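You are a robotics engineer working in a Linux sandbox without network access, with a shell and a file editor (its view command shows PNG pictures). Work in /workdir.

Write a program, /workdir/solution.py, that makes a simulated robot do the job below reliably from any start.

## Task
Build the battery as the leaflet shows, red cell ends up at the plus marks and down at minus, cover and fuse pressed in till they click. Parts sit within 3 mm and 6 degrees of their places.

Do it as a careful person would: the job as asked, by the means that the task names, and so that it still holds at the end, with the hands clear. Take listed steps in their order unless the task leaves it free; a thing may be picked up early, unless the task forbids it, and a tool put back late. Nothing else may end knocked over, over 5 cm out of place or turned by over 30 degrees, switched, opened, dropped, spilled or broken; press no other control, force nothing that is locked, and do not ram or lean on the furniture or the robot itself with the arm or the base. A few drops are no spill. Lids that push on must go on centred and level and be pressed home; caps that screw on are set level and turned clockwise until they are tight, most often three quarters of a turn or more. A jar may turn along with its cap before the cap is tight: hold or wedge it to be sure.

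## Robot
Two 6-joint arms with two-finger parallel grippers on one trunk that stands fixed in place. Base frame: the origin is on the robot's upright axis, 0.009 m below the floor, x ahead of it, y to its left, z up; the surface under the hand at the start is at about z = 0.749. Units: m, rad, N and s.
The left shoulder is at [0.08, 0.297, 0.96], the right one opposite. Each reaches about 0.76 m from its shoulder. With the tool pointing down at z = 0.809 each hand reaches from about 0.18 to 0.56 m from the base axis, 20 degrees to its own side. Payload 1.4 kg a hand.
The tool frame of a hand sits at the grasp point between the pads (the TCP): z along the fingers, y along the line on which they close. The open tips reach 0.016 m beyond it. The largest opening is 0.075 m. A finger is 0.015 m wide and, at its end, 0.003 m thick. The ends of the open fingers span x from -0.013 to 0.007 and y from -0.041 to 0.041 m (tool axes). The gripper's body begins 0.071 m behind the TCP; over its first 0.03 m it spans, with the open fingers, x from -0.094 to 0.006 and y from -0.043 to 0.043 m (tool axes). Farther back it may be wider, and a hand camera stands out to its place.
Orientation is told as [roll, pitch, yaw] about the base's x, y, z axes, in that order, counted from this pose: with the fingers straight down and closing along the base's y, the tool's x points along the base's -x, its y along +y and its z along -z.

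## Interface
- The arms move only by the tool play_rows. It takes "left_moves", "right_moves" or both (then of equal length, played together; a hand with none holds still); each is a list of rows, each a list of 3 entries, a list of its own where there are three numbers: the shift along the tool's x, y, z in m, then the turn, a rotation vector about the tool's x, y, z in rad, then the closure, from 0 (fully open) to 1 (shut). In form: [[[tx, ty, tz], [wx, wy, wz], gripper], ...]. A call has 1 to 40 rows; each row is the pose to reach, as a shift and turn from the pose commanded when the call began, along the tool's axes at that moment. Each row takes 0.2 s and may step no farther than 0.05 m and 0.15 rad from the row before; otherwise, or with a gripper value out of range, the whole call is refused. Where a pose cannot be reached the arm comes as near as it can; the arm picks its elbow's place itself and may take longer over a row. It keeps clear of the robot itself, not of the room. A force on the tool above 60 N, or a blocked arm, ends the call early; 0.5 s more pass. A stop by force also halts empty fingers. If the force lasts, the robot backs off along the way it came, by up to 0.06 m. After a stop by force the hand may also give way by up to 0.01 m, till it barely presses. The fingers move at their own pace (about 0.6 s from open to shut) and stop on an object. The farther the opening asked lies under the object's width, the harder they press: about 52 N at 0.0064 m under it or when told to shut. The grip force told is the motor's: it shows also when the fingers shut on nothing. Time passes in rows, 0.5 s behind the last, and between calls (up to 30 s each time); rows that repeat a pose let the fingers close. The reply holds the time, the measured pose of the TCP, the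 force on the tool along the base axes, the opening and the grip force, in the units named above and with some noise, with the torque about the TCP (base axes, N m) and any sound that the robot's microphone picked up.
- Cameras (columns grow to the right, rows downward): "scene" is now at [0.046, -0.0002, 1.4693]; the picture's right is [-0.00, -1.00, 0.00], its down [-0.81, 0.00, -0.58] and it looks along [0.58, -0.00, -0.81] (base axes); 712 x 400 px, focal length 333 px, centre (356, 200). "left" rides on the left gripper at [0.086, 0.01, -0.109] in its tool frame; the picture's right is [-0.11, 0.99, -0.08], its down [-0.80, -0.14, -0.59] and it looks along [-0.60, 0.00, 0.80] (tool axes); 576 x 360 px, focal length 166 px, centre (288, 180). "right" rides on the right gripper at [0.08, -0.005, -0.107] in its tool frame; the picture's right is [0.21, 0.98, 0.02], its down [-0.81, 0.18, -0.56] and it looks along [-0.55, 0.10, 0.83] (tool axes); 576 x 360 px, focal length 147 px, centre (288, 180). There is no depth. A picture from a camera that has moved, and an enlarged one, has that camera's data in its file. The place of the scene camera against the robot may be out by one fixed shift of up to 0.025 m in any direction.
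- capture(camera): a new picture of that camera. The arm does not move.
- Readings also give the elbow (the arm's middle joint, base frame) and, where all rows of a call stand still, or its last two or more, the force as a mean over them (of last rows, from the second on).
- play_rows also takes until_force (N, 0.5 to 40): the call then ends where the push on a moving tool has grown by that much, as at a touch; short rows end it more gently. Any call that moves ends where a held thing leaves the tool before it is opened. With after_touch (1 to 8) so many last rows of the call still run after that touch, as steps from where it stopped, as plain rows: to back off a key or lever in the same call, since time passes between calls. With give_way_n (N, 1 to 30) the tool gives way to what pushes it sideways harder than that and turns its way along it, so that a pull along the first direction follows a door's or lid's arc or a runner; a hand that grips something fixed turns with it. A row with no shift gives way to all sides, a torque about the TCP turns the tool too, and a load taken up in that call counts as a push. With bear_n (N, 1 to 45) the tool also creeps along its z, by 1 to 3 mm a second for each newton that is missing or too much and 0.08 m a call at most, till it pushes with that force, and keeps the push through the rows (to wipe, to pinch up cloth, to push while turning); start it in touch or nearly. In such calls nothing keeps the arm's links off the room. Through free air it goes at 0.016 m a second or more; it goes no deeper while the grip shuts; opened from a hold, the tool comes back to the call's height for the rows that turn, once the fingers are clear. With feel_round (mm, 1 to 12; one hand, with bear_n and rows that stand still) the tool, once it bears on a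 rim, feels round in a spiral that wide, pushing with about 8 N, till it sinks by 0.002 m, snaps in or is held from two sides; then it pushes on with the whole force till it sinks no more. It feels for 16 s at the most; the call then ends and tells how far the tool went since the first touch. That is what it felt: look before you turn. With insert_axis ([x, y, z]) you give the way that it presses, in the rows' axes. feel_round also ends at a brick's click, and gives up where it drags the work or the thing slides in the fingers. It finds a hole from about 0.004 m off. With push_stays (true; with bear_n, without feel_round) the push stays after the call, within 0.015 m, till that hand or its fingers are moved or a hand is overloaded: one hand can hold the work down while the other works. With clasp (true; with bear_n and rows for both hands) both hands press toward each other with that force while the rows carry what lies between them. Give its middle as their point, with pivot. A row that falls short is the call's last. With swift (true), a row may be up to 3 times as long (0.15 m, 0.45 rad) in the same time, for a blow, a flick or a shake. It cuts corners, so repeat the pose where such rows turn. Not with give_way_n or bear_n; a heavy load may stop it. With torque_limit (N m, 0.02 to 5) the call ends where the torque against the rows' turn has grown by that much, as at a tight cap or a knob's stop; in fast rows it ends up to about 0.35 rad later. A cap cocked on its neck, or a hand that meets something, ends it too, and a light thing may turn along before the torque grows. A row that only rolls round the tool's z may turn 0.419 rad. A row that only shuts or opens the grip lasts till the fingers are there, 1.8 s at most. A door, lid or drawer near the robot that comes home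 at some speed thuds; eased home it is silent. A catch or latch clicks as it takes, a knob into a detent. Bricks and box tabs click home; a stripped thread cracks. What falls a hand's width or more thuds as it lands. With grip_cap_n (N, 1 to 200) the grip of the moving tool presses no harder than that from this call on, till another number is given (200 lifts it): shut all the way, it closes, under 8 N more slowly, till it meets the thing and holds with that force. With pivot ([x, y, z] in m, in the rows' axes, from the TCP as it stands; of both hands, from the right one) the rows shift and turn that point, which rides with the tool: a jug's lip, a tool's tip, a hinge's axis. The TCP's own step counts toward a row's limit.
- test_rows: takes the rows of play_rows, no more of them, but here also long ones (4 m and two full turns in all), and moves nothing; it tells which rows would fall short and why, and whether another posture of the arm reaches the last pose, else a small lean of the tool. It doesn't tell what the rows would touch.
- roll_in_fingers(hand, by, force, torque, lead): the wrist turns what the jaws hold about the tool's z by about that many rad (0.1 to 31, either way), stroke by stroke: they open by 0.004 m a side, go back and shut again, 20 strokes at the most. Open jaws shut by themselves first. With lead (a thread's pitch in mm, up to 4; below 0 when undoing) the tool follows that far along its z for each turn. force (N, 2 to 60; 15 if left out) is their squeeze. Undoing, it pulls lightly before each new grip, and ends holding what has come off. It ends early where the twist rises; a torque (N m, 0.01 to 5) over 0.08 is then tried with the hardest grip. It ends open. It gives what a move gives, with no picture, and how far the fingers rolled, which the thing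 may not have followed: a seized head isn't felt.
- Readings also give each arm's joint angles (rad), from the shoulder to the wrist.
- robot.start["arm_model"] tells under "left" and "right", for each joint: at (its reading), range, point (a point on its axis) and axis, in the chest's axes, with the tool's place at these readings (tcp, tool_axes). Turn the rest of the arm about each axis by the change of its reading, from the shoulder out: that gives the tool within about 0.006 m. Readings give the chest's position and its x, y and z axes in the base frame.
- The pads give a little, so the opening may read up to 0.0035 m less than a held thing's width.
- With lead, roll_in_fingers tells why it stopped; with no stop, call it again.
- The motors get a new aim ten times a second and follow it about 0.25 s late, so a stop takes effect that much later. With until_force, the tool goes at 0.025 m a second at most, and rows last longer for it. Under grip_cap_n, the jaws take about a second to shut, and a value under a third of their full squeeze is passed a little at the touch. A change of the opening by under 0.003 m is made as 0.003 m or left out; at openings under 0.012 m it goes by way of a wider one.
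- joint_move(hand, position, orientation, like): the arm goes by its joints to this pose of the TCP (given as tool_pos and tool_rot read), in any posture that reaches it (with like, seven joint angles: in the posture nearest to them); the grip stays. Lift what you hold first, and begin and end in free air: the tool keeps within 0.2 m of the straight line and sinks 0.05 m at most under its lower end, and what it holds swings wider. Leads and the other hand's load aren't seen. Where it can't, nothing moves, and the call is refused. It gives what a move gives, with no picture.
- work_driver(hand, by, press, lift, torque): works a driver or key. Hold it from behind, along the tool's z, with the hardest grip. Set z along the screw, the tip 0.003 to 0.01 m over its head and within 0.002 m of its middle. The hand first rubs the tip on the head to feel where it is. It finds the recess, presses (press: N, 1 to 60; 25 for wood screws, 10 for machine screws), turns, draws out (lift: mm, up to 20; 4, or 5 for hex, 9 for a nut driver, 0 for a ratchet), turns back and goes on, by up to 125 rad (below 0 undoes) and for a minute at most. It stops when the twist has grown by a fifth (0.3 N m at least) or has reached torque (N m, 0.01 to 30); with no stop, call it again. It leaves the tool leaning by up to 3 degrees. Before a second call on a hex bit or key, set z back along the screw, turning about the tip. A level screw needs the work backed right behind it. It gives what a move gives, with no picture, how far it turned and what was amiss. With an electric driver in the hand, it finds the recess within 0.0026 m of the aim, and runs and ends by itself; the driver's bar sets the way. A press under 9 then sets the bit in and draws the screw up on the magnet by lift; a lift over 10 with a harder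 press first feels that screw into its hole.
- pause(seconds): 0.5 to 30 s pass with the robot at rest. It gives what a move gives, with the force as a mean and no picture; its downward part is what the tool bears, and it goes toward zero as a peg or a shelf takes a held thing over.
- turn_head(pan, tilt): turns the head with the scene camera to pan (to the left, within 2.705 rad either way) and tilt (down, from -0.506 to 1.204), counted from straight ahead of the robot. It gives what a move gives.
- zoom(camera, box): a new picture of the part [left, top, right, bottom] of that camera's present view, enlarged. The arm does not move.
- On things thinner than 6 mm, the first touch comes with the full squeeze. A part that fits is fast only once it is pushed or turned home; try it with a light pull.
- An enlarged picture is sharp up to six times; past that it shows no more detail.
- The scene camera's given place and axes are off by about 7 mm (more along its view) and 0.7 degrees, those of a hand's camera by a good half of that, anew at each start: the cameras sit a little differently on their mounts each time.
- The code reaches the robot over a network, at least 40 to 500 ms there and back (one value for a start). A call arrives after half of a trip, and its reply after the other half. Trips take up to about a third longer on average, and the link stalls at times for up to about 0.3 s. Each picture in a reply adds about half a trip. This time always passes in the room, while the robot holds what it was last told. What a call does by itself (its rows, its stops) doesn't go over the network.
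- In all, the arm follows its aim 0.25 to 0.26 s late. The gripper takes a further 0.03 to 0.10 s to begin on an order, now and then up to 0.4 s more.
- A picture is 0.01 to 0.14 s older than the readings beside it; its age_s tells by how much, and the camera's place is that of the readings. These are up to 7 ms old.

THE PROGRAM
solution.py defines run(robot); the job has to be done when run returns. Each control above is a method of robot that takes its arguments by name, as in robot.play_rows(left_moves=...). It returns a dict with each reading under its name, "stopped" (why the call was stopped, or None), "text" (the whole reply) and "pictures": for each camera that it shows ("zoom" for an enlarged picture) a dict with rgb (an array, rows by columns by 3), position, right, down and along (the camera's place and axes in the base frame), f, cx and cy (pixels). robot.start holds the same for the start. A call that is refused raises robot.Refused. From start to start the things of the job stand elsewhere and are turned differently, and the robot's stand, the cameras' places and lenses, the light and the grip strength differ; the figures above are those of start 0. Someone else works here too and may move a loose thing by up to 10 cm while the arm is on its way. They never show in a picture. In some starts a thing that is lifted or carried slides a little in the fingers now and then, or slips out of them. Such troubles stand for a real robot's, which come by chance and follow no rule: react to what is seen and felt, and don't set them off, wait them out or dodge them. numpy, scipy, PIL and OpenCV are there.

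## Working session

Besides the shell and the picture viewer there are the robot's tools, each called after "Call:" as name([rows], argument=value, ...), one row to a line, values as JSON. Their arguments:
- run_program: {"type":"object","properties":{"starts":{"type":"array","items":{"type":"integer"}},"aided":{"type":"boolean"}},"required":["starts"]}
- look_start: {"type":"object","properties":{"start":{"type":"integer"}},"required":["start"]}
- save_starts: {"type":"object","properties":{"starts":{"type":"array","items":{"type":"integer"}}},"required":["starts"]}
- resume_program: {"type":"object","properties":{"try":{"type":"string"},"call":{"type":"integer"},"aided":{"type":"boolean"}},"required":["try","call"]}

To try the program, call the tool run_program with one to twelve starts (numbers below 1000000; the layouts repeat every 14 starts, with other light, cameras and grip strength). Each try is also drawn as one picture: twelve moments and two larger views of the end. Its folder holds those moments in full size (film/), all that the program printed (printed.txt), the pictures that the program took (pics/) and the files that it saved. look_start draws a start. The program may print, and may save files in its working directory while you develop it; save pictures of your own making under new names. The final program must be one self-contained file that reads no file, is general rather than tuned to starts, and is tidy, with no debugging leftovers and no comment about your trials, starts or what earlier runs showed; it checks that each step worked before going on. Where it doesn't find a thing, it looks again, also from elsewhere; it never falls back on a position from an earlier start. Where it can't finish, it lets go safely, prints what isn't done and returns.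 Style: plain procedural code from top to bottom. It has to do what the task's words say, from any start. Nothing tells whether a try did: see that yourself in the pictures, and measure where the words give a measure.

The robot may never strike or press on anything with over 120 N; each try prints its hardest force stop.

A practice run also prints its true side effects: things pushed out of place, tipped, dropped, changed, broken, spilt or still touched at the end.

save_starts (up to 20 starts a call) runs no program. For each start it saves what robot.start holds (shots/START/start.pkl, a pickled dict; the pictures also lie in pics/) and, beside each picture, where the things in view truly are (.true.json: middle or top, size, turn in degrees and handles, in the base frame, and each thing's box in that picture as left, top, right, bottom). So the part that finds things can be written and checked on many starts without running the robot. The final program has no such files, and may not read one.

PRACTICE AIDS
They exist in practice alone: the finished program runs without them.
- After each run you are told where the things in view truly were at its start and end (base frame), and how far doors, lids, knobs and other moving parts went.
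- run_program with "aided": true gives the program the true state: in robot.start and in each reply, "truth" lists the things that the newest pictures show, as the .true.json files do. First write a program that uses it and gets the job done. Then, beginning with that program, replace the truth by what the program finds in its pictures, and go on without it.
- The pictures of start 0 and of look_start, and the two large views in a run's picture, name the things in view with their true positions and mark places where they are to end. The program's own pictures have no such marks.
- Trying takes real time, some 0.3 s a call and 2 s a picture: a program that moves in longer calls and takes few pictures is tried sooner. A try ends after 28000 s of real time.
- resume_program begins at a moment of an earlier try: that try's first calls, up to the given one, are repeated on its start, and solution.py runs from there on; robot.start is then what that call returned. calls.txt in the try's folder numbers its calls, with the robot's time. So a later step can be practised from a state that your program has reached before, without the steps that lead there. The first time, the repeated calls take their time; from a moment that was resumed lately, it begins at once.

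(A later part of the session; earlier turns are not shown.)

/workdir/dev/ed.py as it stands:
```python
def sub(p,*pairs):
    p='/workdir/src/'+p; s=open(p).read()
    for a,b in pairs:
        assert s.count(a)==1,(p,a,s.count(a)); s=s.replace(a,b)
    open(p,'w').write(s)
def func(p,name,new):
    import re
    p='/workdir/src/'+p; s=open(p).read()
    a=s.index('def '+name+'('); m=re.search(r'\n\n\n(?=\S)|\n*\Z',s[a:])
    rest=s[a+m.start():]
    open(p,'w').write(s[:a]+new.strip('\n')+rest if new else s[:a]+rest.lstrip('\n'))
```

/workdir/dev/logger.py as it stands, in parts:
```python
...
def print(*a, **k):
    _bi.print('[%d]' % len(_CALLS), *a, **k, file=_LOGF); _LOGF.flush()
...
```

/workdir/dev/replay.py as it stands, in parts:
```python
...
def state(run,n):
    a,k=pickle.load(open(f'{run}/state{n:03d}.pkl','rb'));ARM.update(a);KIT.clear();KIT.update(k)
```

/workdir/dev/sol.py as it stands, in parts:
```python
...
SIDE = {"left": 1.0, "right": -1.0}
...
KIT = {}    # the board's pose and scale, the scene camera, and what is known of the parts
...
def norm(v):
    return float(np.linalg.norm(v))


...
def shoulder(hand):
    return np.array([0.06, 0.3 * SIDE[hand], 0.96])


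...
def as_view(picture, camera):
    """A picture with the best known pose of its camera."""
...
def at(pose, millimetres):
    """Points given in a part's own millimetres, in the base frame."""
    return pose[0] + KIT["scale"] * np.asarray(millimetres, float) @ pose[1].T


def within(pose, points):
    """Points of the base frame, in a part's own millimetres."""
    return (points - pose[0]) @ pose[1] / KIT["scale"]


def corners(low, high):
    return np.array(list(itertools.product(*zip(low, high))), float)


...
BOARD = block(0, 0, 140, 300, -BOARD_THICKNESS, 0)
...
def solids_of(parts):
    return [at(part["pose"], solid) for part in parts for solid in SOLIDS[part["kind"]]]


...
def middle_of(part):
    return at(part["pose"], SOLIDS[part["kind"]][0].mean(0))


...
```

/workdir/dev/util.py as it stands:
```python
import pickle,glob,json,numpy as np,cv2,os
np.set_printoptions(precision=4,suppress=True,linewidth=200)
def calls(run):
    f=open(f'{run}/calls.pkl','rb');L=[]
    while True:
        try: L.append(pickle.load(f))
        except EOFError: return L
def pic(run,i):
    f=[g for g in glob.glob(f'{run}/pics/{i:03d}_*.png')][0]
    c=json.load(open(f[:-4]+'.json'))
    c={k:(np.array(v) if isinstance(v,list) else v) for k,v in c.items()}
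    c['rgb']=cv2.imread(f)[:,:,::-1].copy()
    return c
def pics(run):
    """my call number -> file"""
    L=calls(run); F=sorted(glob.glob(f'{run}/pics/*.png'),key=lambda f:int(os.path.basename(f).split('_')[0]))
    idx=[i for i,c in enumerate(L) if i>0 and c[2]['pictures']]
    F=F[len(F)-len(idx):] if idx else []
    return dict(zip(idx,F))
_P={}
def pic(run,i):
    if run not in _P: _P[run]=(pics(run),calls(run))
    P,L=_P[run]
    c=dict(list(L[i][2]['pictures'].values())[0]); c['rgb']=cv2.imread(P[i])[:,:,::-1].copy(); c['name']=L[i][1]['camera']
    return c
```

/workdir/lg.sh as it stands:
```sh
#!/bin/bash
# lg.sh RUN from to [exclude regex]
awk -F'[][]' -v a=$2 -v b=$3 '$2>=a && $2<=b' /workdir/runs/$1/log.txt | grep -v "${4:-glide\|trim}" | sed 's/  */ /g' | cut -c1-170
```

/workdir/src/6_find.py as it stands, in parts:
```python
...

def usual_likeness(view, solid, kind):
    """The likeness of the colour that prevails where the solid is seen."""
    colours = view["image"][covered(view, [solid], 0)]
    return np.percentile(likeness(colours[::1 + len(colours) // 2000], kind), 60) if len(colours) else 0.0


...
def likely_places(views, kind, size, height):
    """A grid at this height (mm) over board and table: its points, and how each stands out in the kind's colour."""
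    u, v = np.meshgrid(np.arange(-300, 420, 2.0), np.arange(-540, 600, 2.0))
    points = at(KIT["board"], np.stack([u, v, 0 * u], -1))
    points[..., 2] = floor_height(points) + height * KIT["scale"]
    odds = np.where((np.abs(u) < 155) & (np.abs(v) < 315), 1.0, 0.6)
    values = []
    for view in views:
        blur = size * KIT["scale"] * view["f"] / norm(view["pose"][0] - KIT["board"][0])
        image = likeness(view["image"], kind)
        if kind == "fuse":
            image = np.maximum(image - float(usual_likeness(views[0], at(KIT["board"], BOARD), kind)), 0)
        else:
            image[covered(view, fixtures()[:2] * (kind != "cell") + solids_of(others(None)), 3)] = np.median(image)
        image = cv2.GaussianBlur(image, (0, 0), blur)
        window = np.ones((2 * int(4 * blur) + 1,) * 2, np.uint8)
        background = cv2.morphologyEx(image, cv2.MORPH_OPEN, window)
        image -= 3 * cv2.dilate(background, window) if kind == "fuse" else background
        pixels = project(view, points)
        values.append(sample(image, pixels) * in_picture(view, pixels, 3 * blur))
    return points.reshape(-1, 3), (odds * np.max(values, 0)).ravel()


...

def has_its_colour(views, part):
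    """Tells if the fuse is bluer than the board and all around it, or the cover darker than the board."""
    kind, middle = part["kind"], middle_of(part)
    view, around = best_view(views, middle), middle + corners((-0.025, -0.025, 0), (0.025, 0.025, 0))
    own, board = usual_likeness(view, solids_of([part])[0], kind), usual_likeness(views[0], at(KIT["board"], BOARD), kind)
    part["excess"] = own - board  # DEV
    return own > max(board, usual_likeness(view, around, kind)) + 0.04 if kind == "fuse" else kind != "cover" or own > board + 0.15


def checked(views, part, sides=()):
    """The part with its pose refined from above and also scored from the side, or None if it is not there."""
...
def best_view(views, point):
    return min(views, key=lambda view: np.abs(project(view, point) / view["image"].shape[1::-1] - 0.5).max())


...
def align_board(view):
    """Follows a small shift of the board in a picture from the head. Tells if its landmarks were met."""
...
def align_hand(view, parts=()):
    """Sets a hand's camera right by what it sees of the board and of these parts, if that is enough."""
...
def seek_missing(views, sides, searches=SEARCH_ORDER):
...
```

View /workdir/a.png

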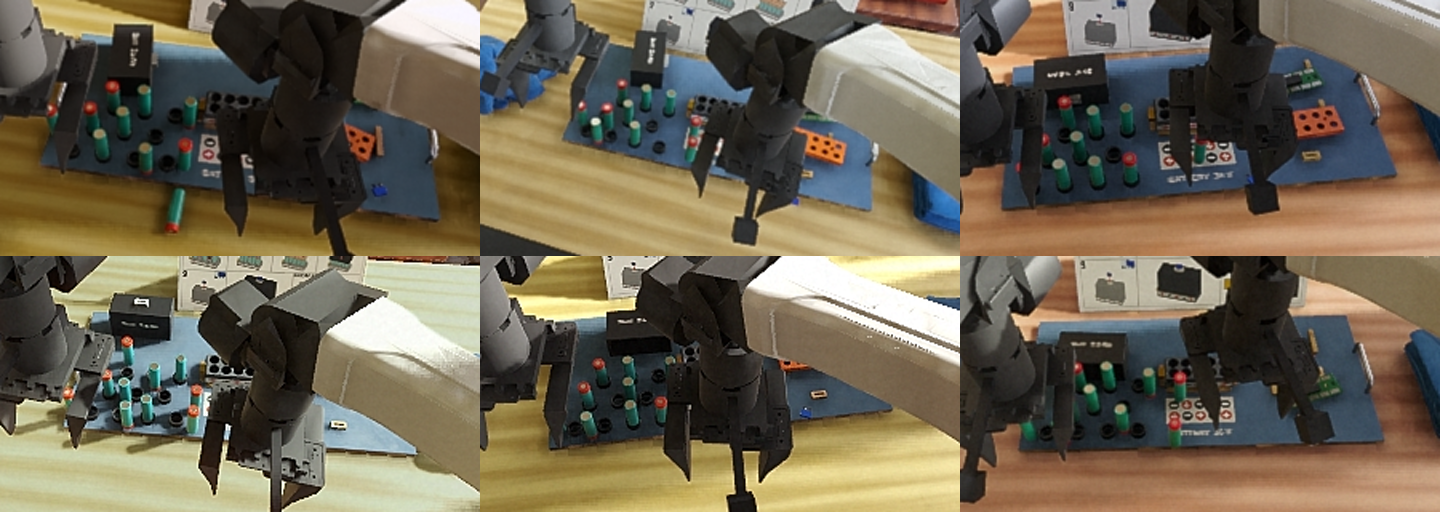

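```bash
cd /workdir && cat > dev/x.py <<'E'
from ed import *
sub('6_find.py',
('''def usual_likeness(view, solid, kind):
    """The likeness of the colour that prevails where the solid is seen."""''','''def usual_likeness(view, solid, kind, percentile=60):
    """The likeness of the colour that prevails where the solid is seen."""'''),
("kind), 60) if len(colours)","kind), percentile) if len(colours)"),
('''    odds = np.where((np.abs(u) < 155) & (np.abs(v) < 315), 1.0, 0.6)
''','''    in_reach = np.any([np.linalg.norm(points - shoulder(hand), axis=-1) < 0.68 for hand in SIDE], 0) & (points[..., 0] > 0.15)
    odds = np.where((np.abs(u) < 155) & (np.abs(v) < 315), 1.0, 0.6 * in_reach)
'''))
func('6_find.py','has_its_colour','''def has_its_colour(views, part):
    """Tells if the fuse is bluer than the board and all around it, or the cover darker than what is lit beside it."""
    kind, middle = part["kind"], middle_of(part)
    view, square = best_view(views, middle), corners((-1, -1, 0), (1, 1, 0))
    own = usual_likeness(view, solids_of([part])[0], kind)
    part["excess"] = own - usual_likeness(view, middle + 0.09 * square, kind, 20)  # DEV
    if kind == "fuse":
        return own > 0.04 + max(usual_likeness(views[0], at(KIT["board"], BOARD), kind), usual_likeness(view, middle + 0.025 * square, kind))
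    return kind != "cover" or own > 0.15 + usual_likeness(view, middle + 0.09 * square, kind, 20)
''')
E
cd dev && python3 x.py && cd .. && ./build.sh && cat > dev/x.py <<'E'
from replay import *
import time
run='/workdir/runs/029_start102'
for st,ns,ss in ((121,(122,123,124),(125,126)),(564,(565,566,567),(568,569))):
    state(run,st)
    V=[as_view(pic(run,i),'scene') for i in ns]
    S=[as_view(pic(run,i),pic(run,i)['name']) for i in ss]
    for v in S: align_hand(v)
    align_board(V[0])
    KIT['loose']=[p for p in KIT['loose'] if p['kind']!='cover']
    pts,val=likely_places(V,'cover',18,35)
    for _ in range(4):
        pk=pts[val.argmax()];print(within(KIT['board'],pk).round(),val.max().round(2));val[np.linalg.norm(pts-pk,axis=1)<.064]=0
    t=time.time();seek_missing(V,S);print(time.time()-t)
E
cd dev && python3 x.py; cd ..; python3 dev/t_find.py
```

```text
[ 28. 174.  35.] 0.77
[-138.  182.   35.] 0.72
[-136.  106.   35.] 0.71
[-76. 126.  35.] 0.64
found cover [ 88. 175.  26.] [ 0.2  -0.98 -0.01] 342 41 0.58
2.4258573055267334
[ 28. 174.  35.] 0.8
[-130.  238.   35.] 0.66
[ 66. 224.  35.] 0.62
[-130.  144.   35.] 0.61
found cover [ 88. 176.  26.] [ 0.2  -0.98 -0.  ] 344 42 0.58
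2.4362380504608154
_start0 6s 10 sum 0.0 maxerr 0.8 minshare 78.0 0.0 spa1(100,0.41) con4(98,0.26) cov1(94,1.32) fusL1(98,0.31)
_start1 6s 10 sum 0.0 maxerr 2.3 minshare 75.0 0.25 spa1(100,0.45) con2(98,0.21) covL1(98,1.24) fusL0(93,0.50)
_start2 6s 10 sum 0.0 maxerr 2.7 minshare 85.0 0.24 spa0(100,0.34) con2(96,0.23) cov2(96,1.32) fusL0(100,0.35)
_start5 6s 10 sum 0.0 maxerr 1.0 minshare 74.0 0.3 spa0(100,0.36) con2(98,0.16) cov1(99,1.23) fusL1(97,0.45)
_start3 18s 10 sum 0.0 maxerr 1.0 minshare 71.0 0.19 spa1(100,0.43) con3(92,0.17) covL1(84,0.67) fusL1(95,0.45)
_start7 6s 10 sum 0.0 maxerr 1.5 minshare 89.0 0.0 spa2(100,0.36) con1(96,0.17) covL0(93,1.09) fusL1(96,0.37)
_start8 6s 10 sum 0.0 maxerr 2.5 minshare 78.0 0.22 spa0(99,0.33) con2(98,0.20) covL1(96,1.27) fusL1(95,0.40)
_start9 6s 10 sum 0.0 maxerr 3.1 minshare 82.0 0.17 spa1(98,0.25) con3(96,0.18) covL1(97,0.42) fusL2(94,0.41)
start11 6s 10 sum 0.0 maxerr 1.1 minshare 88.0 0.28 spa1(100,0.41) con5(95,0.20) covL1(94,0.96) fusL1(93,0.49)
start10 7s 10 sum 0.0 maxerr 1.7 minshare 80.0 0.0 spa1(99,0.29) con2(95,0.14) cov1(99,1.31) fusL1(91,0.25)
start12 9s 10 sum 0.0 maxerr 0.9 minshare 80.0 0.32 spa1(98,0.24) con4(97,0.14) cov1(88,1.05) fusL1(95,0.19)
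start13 23s 10 sum -1.0 maxerr 1.1 minshare 87.0 0.35 spa0(98,0.42) con3(97,0.21) covL1(79,1.22) fusL2(90,0.55)
```

```bash
cd /workdir && ./lg.sh 029_start99 640 760 "glide\|trim\|sight\|board 0" | cut -c1-100 | head -75; for s in 99 106 111; do grep -A14 "PLAN fuse.*True" runs/029_start$s/log.txt >/dev/null; grep "TEXT\|wedged\|stopped\|SEATED fuse\|pressed" runs/029_start$s/log.txt | tail -12 | cut -c1-200; done
```

```text
[641] press 5 [-1.6 -0.5 -2.6] [-0.5 0.8 2.8] 0.0084
[642] press 10 [-1.9 -0.3 -2.4] [-0.1 1.2 6.8] 0.0084
[643] press 15 [-2. -0.2 -1. ] [-0.9 0.9 10.6] 0.0084
[644] press 20 [-0.1 -6.5 3.4] [-0.3 0.8 12.9] 0.0086
[645] TEXT heard: snap
[645] pressed 25 1 -1.0
[652] fit fuse s33/44 s188/261 l44/45 l304/334 r30/45 r198/227 moved [-0.3 -0.8 0.6] [0.1 0.7 0.2] [
[652] SEATED fuse [-0.3 -0.8 0.6] 0.7
[652] STATE built
[659] slide [array([193.7, 15.4, -0. ]), array([194.1, 15.4, -0. ])] 3.0
[660] slide [array([178. , 13.5, -0. ]), array([178.2, 16. , -0. ])] 3.0
[661] slide [array([159.3, 13.4, -0. ]), array([160.1, 16. , -0. ])] 2.8
[662] slide [array([141.7, 13.7, -0. ]), array([142.1, 16.2, -0. ])] 2.6
[663] slide [array([122.5, 13.8, -0. ]), array([122.5, 16.2, -0. ])] 2.3
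[664] slide [array([103.4, 14.2, -0. ]), array([102. , 16.7, -0. ])] 2.0
[665] slide [array([83. , 14.6, -0. ]), array([83. , 16.7, -0. ])] 1.6
[666] slide [array([62.6, 13.9, -0. ]), array([61.9, 15.6, -0. ])] 1.1
[667] slide [array([42.2, 13.2, -0. ]), array([43.6, 14.8, -0. ])] 0.9
[668] slide [array([23.9, 11.7, -0. ]), array([22.8, 13. , -0. ])] 0.6
[669] slide [array([ 8.9, 8.6, -0. ]), array([ 8.3, 10.2, -0. ])] 0.7
[670] slide [array([ 5. , 7.6, -0. ]), array([ 3.5, 9.4, -0. ])] 1.2
[671] slide [array([ 3.5, 7. , -0. ]), array([7.7, 7.8, 0. ])] 2.1
[672] slide [array([ 2.7, 6.5, -0. ]), array([ 3. , 8.2, -0. ])] 2.6
[673] slide [array([ 2.3, 5.7, -0. ]), array([6.3, 6.8, 0. ])] 3.5
[674] slide [array([ 2.3, 5.6, -0. ]), array([ 5.9, 7. , -0. ])] 4.3
[675] slide [array([ 0.1, 5. , -0. ]), array([ 5.7, 6.1, -0. ])] 5.0
[676] slide [array([ 1.5, 4.5, -0. ]), array([5.5, 5.7, 0. ])] 5.7
[677] slide [array([ 0.3, 4.1, -0. ]), array([ 4.6, 5.6, -0. ])] 6.4
[678] slide [array([ 0.8, 4. , -0. ]), array([4.8, 4.4, 0. ])] 7.0
[679] slide [array([ 0.4, 3.4, -0. ]), array([4.3, 4.7, 0. ])] 7.8
[680] slide [array([ 0.6, 3.4, -0. ]), array([4.6, 3.8, 0. ])] 8.5
[681] slide [array([-0.3, 2.9, -0. ]), array([4.1, 3.6, 0. ])] 9.2
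[682] slide [array([ 1.3, 2.6, -0. ]), array([ 3.8, 3.6, -0. ])] 10.0
[683] slide [array([-4.1, -7.1, -0. ]), array([ 2.6, -6.2, -0. ])] 11.0
[684] slide [array([ 6.2, 13.8, -0. ]), array([ 5.3, 15.3, -0. ])] 12.0
[685] slide [array([ -7.2, -21.6, -0. ]), array([ 9.5, -20.1, 0. ])] 13.0
[686] slide [array([ 6.7, 40.1, -0. ]), array([-12.4, 40.8, -0. ])] 15.0
[687] slide [array([ -3.7, -42. , -0. ]), array([ 39., -40., 0.])] 17.0
[688] slide [array([-4.3, 26.8, -0. ]), array([-20.2, 27.8, -0. ])] 16.4
[689] slide [array([ 4.5, -40.1, -0. ]), array([ 33.2, -38.1, 0. ])] 18.4
[690] slide [array([-8.6, 35.9, -0. ]), array([-19.8, 37.7, -0. ])] 19.2
[691] slide [array([ 14.4, -59.4, -0. ]), array([ 44.6, -58. , 0. ])] 21.2
[697] BOARD [-30.6 58. 0. ] [ 0. 0. -4.2]
[704] slide [array([ 13.1, -64.5, 0. ]), array([ 53.8, -62.3, 0. ])] 3.0
[705] slide [array([ 13.6, -48.8, -0. ]), array([ 42.1, -44.6, -0. ])] 2.5
[706] slide [array([ 11.8, -33.7, -0. ]), array([ 29.8, -30.1, -0. ])] 2.2
[707] slide [array([ 9.8, -20.5, -0. ]), array([ 16.9, -17.5, -0. ])] 2.0
[708] slide [array([ 5.1, -8.6, -0. ]), array([ 6.2, -6.4, -0. ])] 1.9
[709] slide [array([ 3.6, -7. , -0. ]), array([ 4.2, -4.9, -0. ])] 2.4
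[710] slide [array([ 1.9, -4.9, -0. ]), array([ 2.7, -2.9, -0. ])] 2.7
[711] slide [array([ 1.7, -3.9, -0. ]), array([ 1.4, -2.3, -0. ])] 3.3
[717] BOARD [0.9 0.1 0. ] [0. 0. 0.]
[717] The battery is built.
[556] TEXT heard: snap
[558] pressed 55 1 -1.0
[616] TEXT right hand out of reach, approached as far as the arm can: row 7 (row 7: the arm would meet the robot's body; short by 0.008 m and 0.035 rad)
[616] A move was stopped: out of reach
[619] TEXT right hand out of reach, approached as far as the arm can: row 4 (row 4: the arm would meet the robot's body; short by 0.026 m and 0.087 rad)
[619] A move was stopped: out of reach
[625] wedged True [-0.3  0.1  5.8] [ 1.4  4.3 -2.5]
[633] SEATED fuse [-0.7 -0.7  5.6] 23.2
[645] TEXT heard: snap
[645] pressed 25 1 -1.0
[652] SEATED fuse [-0.3 -0.8  0.6] 0.7
[400] A move was stopped: stopped in row 8 (left hand): the held thing left the tool; the commanded pose is now the measured one
[584] TEXT heard: snap
[586] pressed 55 1 -1.0
[653] TEXT right hand out of reach, approached as far as the arm can: row 7 (row 7: the arm would meet the robot's body; short by 0.005 m and 0.017 rad)
[653] A move was stopped: out of reach
[656] TEXT right hand out of reach, approached as far as the arm can: row 4 (row 4: the arm would meet the robot's body; short by 0.025 m and 0.087 rad)
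[656] A move was stopped: out of reach
[662] wedged True [-0.   1.1  6.1] [ 2.3  0.4 -0.4]
[670] SEATED fuse [-0.1  0.8  5.1] 1.6
[685] TEXT heard: snap
[687] pressed 55 1 -1.0
[694] SEATED fuse [-0.4  0.4  0.6] 1.3
[591] TEXT heard: snap
[593] pressed 25 1 -1.0
[670] TEXT right hand out of reach, approached as far as the arm can: row 8 (row 8: the arm would meet the robot's body; short by 0.005 m and 0.017 rad)
[670] A move was stopped: out of reach
[673] TEXT right hand out of reach, approached as far as the arm can: row 4 (row 4: the arm would meet the robot's body; short by 0.008 m and 0.035 rad)
[673] A move was stopped: out of reach
[679] wedged True [-0.   0.9  6. ] [ 2.3  1.2 -0.7]
[687] SEATED fuse [-0.1  0.6  4.9] 1.8
[701] TEXT heard: snap
[703] pressed 55 1 -1.0
[710] SEATED fuse [-0.2  0.5  0.4] 1.3
```

```bash
cd /workdir && ./lg.sh 029_start99 604 640 | cut -c1-150; cat fits.py; ls runs/029_start99/fit6*; python3 fits.py 029_start99 625 633
```

```text
[607] slid [-0.5 0. -0. ] 3.4
[607] fit fuse s0/0 s51/72 l34/38 l138/181 r48/73 r144/161 moved [ 0.2 -0.1 -0. ] [ 0.3 -0.2 -0.4] grip change [ 0.2 -0.1 -0.3] [ 6. -5. -2. 6. -8. -5
[612] slid [ 0. 0. -0.] 0.0
[612] fit fuse s0/0 s51/71 l29/37 l139/184 r48/73 r147/161 moved [-0. -0.2 0.2] [-0.9 -2.7 -0.5] grip change [-0.1 -0.2 -0.2] [ 4. -3. -2. 5. -9. -3.]
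[613] entering [ 0.2 -0.3 -0.3]
[616] TEXT right hand out of reach, approached as far as the arm can: row 7 (row 7: the arm would meet the robot's body; short by 0.008 m and 0.035 ra
[616] A move was stopped: out of reach
[619] TEXT right hand out of reach, approached as far as the arm can: row 4 (row 4: the arm would meet the robot's body; short by 0.026 m and 0.087 ra
[619] A move was stopped: out of reach
[625] slid [ 0. 0. -0.] 0.0
[625] fit fuse s0/0 s46/71 l23/23 l130/157 r44/60 r129/152 moved [-0.1 0. -0. ] [0.9 3.1 0.1] grip change [ 0.2 0. -0.2] [ -3. -1. -8. 13. -18. -7.]
[625] wedged True [-0.3 0.1 5.8] [ 1.4 4.3 -2.5]
[626] let go True 0.017
[633] fit fuse s20/46 s163/264 l27/51 l322/341 r25/51 r192/223 moved [ 1.2 -3.5 3.3] [ 6.2 1.2 -1.4] [ -8. 9. -8. 7. -2. -14.]
[633] guesses [0.67 0.66 0.64 0.55]
[633] fit fuse s50/54 s183/263 l44/65 l327/345 r50/53 r195/222 moved [-0.6 -0.7 5.3] [22.3 7. 0.6] [ -8. 9. -8. 7. -2. -14.]
[633] SEATED fuse [-0.7 -0.7 5.6] 23.2
[636] fit fuse s54/58 s135/200 r51/57 r149/164 moved [-0.5 0.4 1.6] [ 2. -0.3 1.2] [ 2. -5. 3. 2. 1. 1.]
import sys,cv2,numpy as np
R='runs/'+sys.argv[1]+'/'
ims=[cv2.imread(R+f'fit{int(n):03d}.jpg') for n in sys.argv[2:]]
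W=max(i.shape[1] for i in ims)
cv2.imwrite('a.png',np.vstack([np.pad(i,((0,0),(0,W-i.shape[1]),(0,0))) for i in ims]))
runs/029_start99/fit603.jpg
runs/029_start99/fit607.jpg
runs/029_start99/fit612.jpg
runs/029_start99/fit625.jpg
runs/029_start99/fit633.jpg
runs/029_start99/fit636.jpg
runs/029_start99/fit652.jpg
```

View /workdir/a.png

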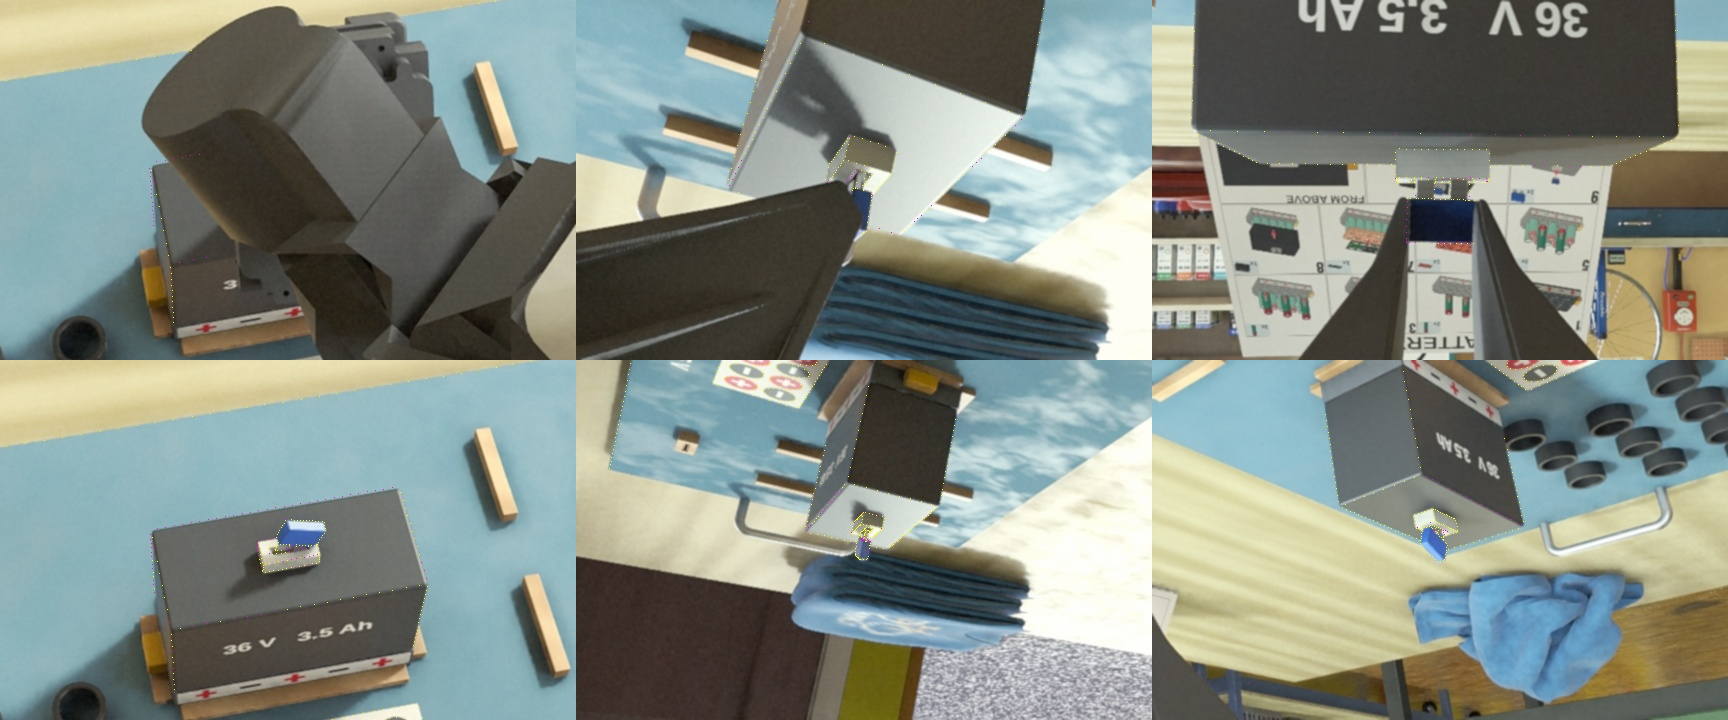

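```bash
cd /workdir && cat > dev/x.py <<'E'
from replay import *
for run,a,b in (('99',612,630),('106',649,667),('111',666,684)):
  L=calls('/workdir/runs/029_start'+run);p0=np.array(L[a][2]['right_tool_pos']) if 'right_tool_pos' in L[a][2] else None
  for i in range(a,b):
    n,k,r,_=L[i]
    if 'right_tool_pos' in r and n!='zoom':
        if p0 is None: p0=np.array(r['right_tool_pos'])
        print(i,n[:5],list(k)[0][:5],k.get('hand',''),((r['right_tool_pos']-p0)*1000).round(1),r['right_tool_rot'],r['right_wrist_force'],r['right_width'])
E
cd dev; python3 x.py
```

```text
613 play_ right  [0. 0. 0.] [-0.071, -0.953, 0.187] [-1.1, -1.0, 1.6] 0.017
614 play_ right  [-0.8  0.7 -0.5] [-0.07, -0.949, 0.188] [0.1, 0.2, 1.7] 0.017
615 play_ right  [-3.1  1.2 -2.6] [-0.054, -0.939, 0.176] [1.2, 0.9, 4.0] 0.017
616 play_ right  [-4.3  2.9 -3.7] [-0.011, -0.934, 0.127] [2.7, -2.3, 7.2] 0.017
617 joint hand left [-4.3  2.9 -3.7] [-0.007, -0.934, 0.122] [3.5, -2.5, 7.1] 0.017
618 joint hand right [-1.8  1.1 -1.6] [-0.012, -0.944, 0.116] [1.7, -0.2, -0.5] 0.017
619 play_ right  [-4.1  0.1 -4.8] [-0.019, -0.928, 0.126] [4.0, 1.9, 5.8] 0.017
620 joint hand left [-4.2  0.3 -4.8] [-0.019, -0.928, 0.126] [3.0, 1.3, 7.2] 0.017
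621 joint hand right [-1.8  0.6 -1.6] [-0.014, -0.944, 0.115] [1.6, -0.6, -0.2] 0.017
622 play_ right  [-0.9  0.2 -1.1] [-0.014, -0.946, 0.112] [2.1, 0.5, -0.3] 0.017
626 play_ left_  [-0.9  0.2 -1. ] [-0.014, -0.946, 0.112] [1.7, -0.3, -0.9] 0.017
627 play_ right  [-1.1  0.5 -1. ] [-0.014, -0.946, 0.114] [1.5, 0.3, -0.6] 0.017
628 play_ right  [-1.   0.4 -1. ] [-0.014, -0.946, 0.114] [0.8, 0.3, -0.4] 0.03
629 play_ right  [-9.8 -0.5 26.6] [-0.01, -0.948, 0.108] [0.5, -0.5, -1.4] 0.03
649 play_ right  [0. 0. 0.] [0.061, -1.077, -0.077] [-0.3, -0.1, -0.4] 0.0185
650 play_ right  [-0.7 -0.9 -6.3] [0.033, -1.068, -0.05] [0.0, -0.5, 2.7] 0.0185
651 play_ right  [-1.2 -0.3 -6.6] [0.035, -1.065, -0.049] [-0.2, 0.6, 1.5] 0.0185
652 play_ right  [-2.6  0.5 -8.9] [0.045, -1.053, -0.054] [1.2, 0.7, 4.5] 0.0185
653 play_ right  [ -4.1   3.1 -10.2] [0.092, -1.045, -0.099] [0.7, -3.3, 10.8] 0.0185
654 joint hand left [ -4.1   3.1 -10.3] [0.096, -1.045, -0.105] [1.0, -2.5, 9.5] 0.0185
655 joint hand right [-1.7  0.8 -8. ] [0.092, -1.054, -0.113] [-0.3, -1.4, 1.9] 0.0185
656 play_ right  [ -4.1   0.6 -11.3] [0.078, -1.042, -0.094] [0.3, 0.3, 9.0] 0.0185
657 joint hand left [ -4.1   0.5 -11.3] [0.078, -1.042, -0.094] [0.4, -0.1, 9.1] 0.0185
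658 joint hand right [-1.6  0.2 -7.9] [0.091, -1.054, -0.113] [-0.8, -0.9, 2.5] 0.0185
659 play_ right  [-1.2  0.1 -7.4] [0.092, -1.056, -0.117] [-0.1, -0.3, 1.9] 0.0185
663 play_ left_  [-1.   0.  -7.4] [0.092, -1.056, -0.117] [-0.1, -0.2, 1.4] 0.0185
664 play_ right  [-0.8 -0.4 -7.3] [0.092, -1.056, -0.119] [0.2, -0.2, 2.1] 0.0185
665 play_ right  [-0.7 -0.4 -7.3] [0.092, -1.056, -0.119] [-0.2, -0.2, -1.2] 0.0305
666 play_ right  [-11.5  -0.9  18.9] [0.094, -1.052, -0.124] [0.2, -0.5, -2.4] 0.0305
667 play_ right  [0. 0. 0.] [0.18, -1.058, -0.286] [-0.7, -1.8, 2.2] 0.018
668 play_ right  [-0.2 -0.2 -0.3] [0.176, -1.056, -0.281] [0.7, 0.7, 2.8] 0.018
669 play_ right  [-1.6  0.4 -2.4] [0.189, -1.044, -0.292] [1.7, 0.6, 5.5] 0.018
670 play_ right  [-2.7  0.4 -4.5] [0.218, -1.031, -0.332] [3.7, -2.4, 10.2] 0.018
671 joint hand left [-2.7  0.3 -4.6] [0.227, -1.03, -0.344] [4.0, -2.8, 10.1] 0.018
672 joint hand right [-0.5  0.6 -1.4] [0.251, -1.04, -0.372] [0.6, -0.5, 1.8] 0.018
673 play_ right  [-2.2 -0.8 -4.9] [0.22, -1.031, -0.34] [1.7, -0.1, 10.1] 0.018
674 joint hand left [-2.2 -0.8 -4.9] [0.22, -1.031, -0.34] [3.0, -0.7, 9.4] 0.018
675 joint hand right [ 0.1  0.2 -1.4] [0.251, -1.04, -0.373] [0.6, 0.1, 2.1] 0.018
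676 play_ right  [ 0.3  0.3 -1. ] [0.255, -1.04, -0.377] [0.2, 0.8, 0.6] 0.018
680 play_ left_  [ 0.3  0.3 -0.9] [0.255, -1.04, -0.379] [0.2, 0.1, 0.8] 0.018
681 play_ right  [ 0.6  0.1 -0.9] [0.255, -1.04, -0.379] [-2.0, -0.8, 2.0] 0.018
682 play_ right  [ 0.7 -0.1 -0.9] [0.255, -1.04, -0.381] [-0.1, 0.3, -0.4] 0.031
683 play_ right  [-8.9  0.8 25.3] [0.251, -1.04, -0.384] [1.2, 0.5, -2.1] 0.031
```

```bash
cd /workdir && grep -H "wedged\|SEATED fuse" runs/02[0-8]*/log.txt | cut -c6-120 | tail -30; cat dev/t_plan.py
```

```text
022_start0/log.txt:[44] wedged True [0.1 0.2 5.2] [ 0.6  3.4 -0.5]
022_start0/log.txt:[52] SEATED fuse [ 0.  -0.2  5.1] 4.3
022_start0/log.txt:[71] SEATED fuse [-0.1 -0.1  4.5] 19.3
023_start0/log.txt:[3] SEATED fuse [-0.1 -0.2  4.6] 19.7
023_start0/log.txt:[25] SEATED fuse [-0.4 -0.1  1.4] 4.5
024_start0/log.txt:[3] SEATED fuse [-0.1 -0.3  4.7] 20.0
024_start0/log.txt:[26] SEATED fuse [-0.4 -0.   1.3] 4.1
025_start0/log.txt:[5] SEATED fuse [-0.2 -0.4  4.7] 20.5
025_start0/log.txt:[24] SEATED fuse [-0.3 -0.1  0.9] 1.5
026_start0/log.txt:[5] SEATED fuse [ 0.1 -0.2  5.2] 3.6
026_start0/log.txt:[28] SEATED fuse [-0.3 -0.3  0.7] 1.3
from replay import *
import time
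from multiprocessing import Pool
def desc(m):
    if m is None: return 'NONE'
    a=compose(m['from'],m['grasp']['pose']);b=compose(m['to'],m['grasp']['pose'])
    L=lambda t:int(round(np.degrees(np.arccos(-t[1][2,2]))*(1 if t[1][2,0]<=0 else -1)))
    if m['part']['kind']=='cell' and m['last'] and m['cost']<5: return '.'
    to='' if m['last'] else '*%d,%d'%tuple(within(KIT['board'],middle_of(dict(m['part'],pose=m['to'])))[:2].round())
    return f"{m['part']['kind'][:3]}:{m['hand'][0]}w{m['grasp']['width']*1000:.0f},{L(a)}>{L(b)},d{m['drop']*1000:.0f},c{m['cost']:.1f}{to}".replace(',d0','')
def one(run):
    A,K,V=pickle.load(open(run+'/scene.pkl','rb'));ARM.update(A);KIT.update(K,loose=pickle.load(open(run+'/loose.pkl','rb')),built=[]);KIT['home']=KIT['board']
    gripper_cloud.cache_clear()
    out=[];t=time.time()
    for p in KIT['loose']:
        u,v,z=within(KIT['board'],middle_of(p))
        if u<-140 and abs(v)<315:
            m=plan_move(p,None,True);out.append('STRAY '+desc(m))
            if m: p['pose']=m['to']
    put_board(shifted(KIT['board'],-KIT['board'][1][:,0]*(KIT['board'][0][0]-float(os.environ.get('X',WORKING_DISTANCE)))))
    steps=[('cell',(*POCKETS[i],36.6),FLAT if i%2 else UPSIDE_DOWN) for i in (1,3,0,2,4,5,7,9,6,8)]+[(k,(0,0,SEATS[k][0]),FLAT) for k in list(SEATS)[1:]]
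    for kind,p,R in steps:
        for _ in range(4):
            m=plan_step(kind,(p,R));out.append(desc(m))
            if m is None: m={'part':[x for x in KIT['loose'] if x['kind']==kind][0],'last':True,'to':seat_pose(kind,(p,R))}
            m['part']['pose']=m['to']
            if m['last']: break
        forget(m['part']);KIT['built'].append(m['part'])
    print(run[-7:],KIT['board'][0][1].round(3),f'{time.time()-t:.0f}s',*out,flush=True)
with Pool(2) as p: p.map(one,[r for r in RUNS if not sys.argv[1:] or r.split('start')[1] in sys.argv[1:]],1)
```

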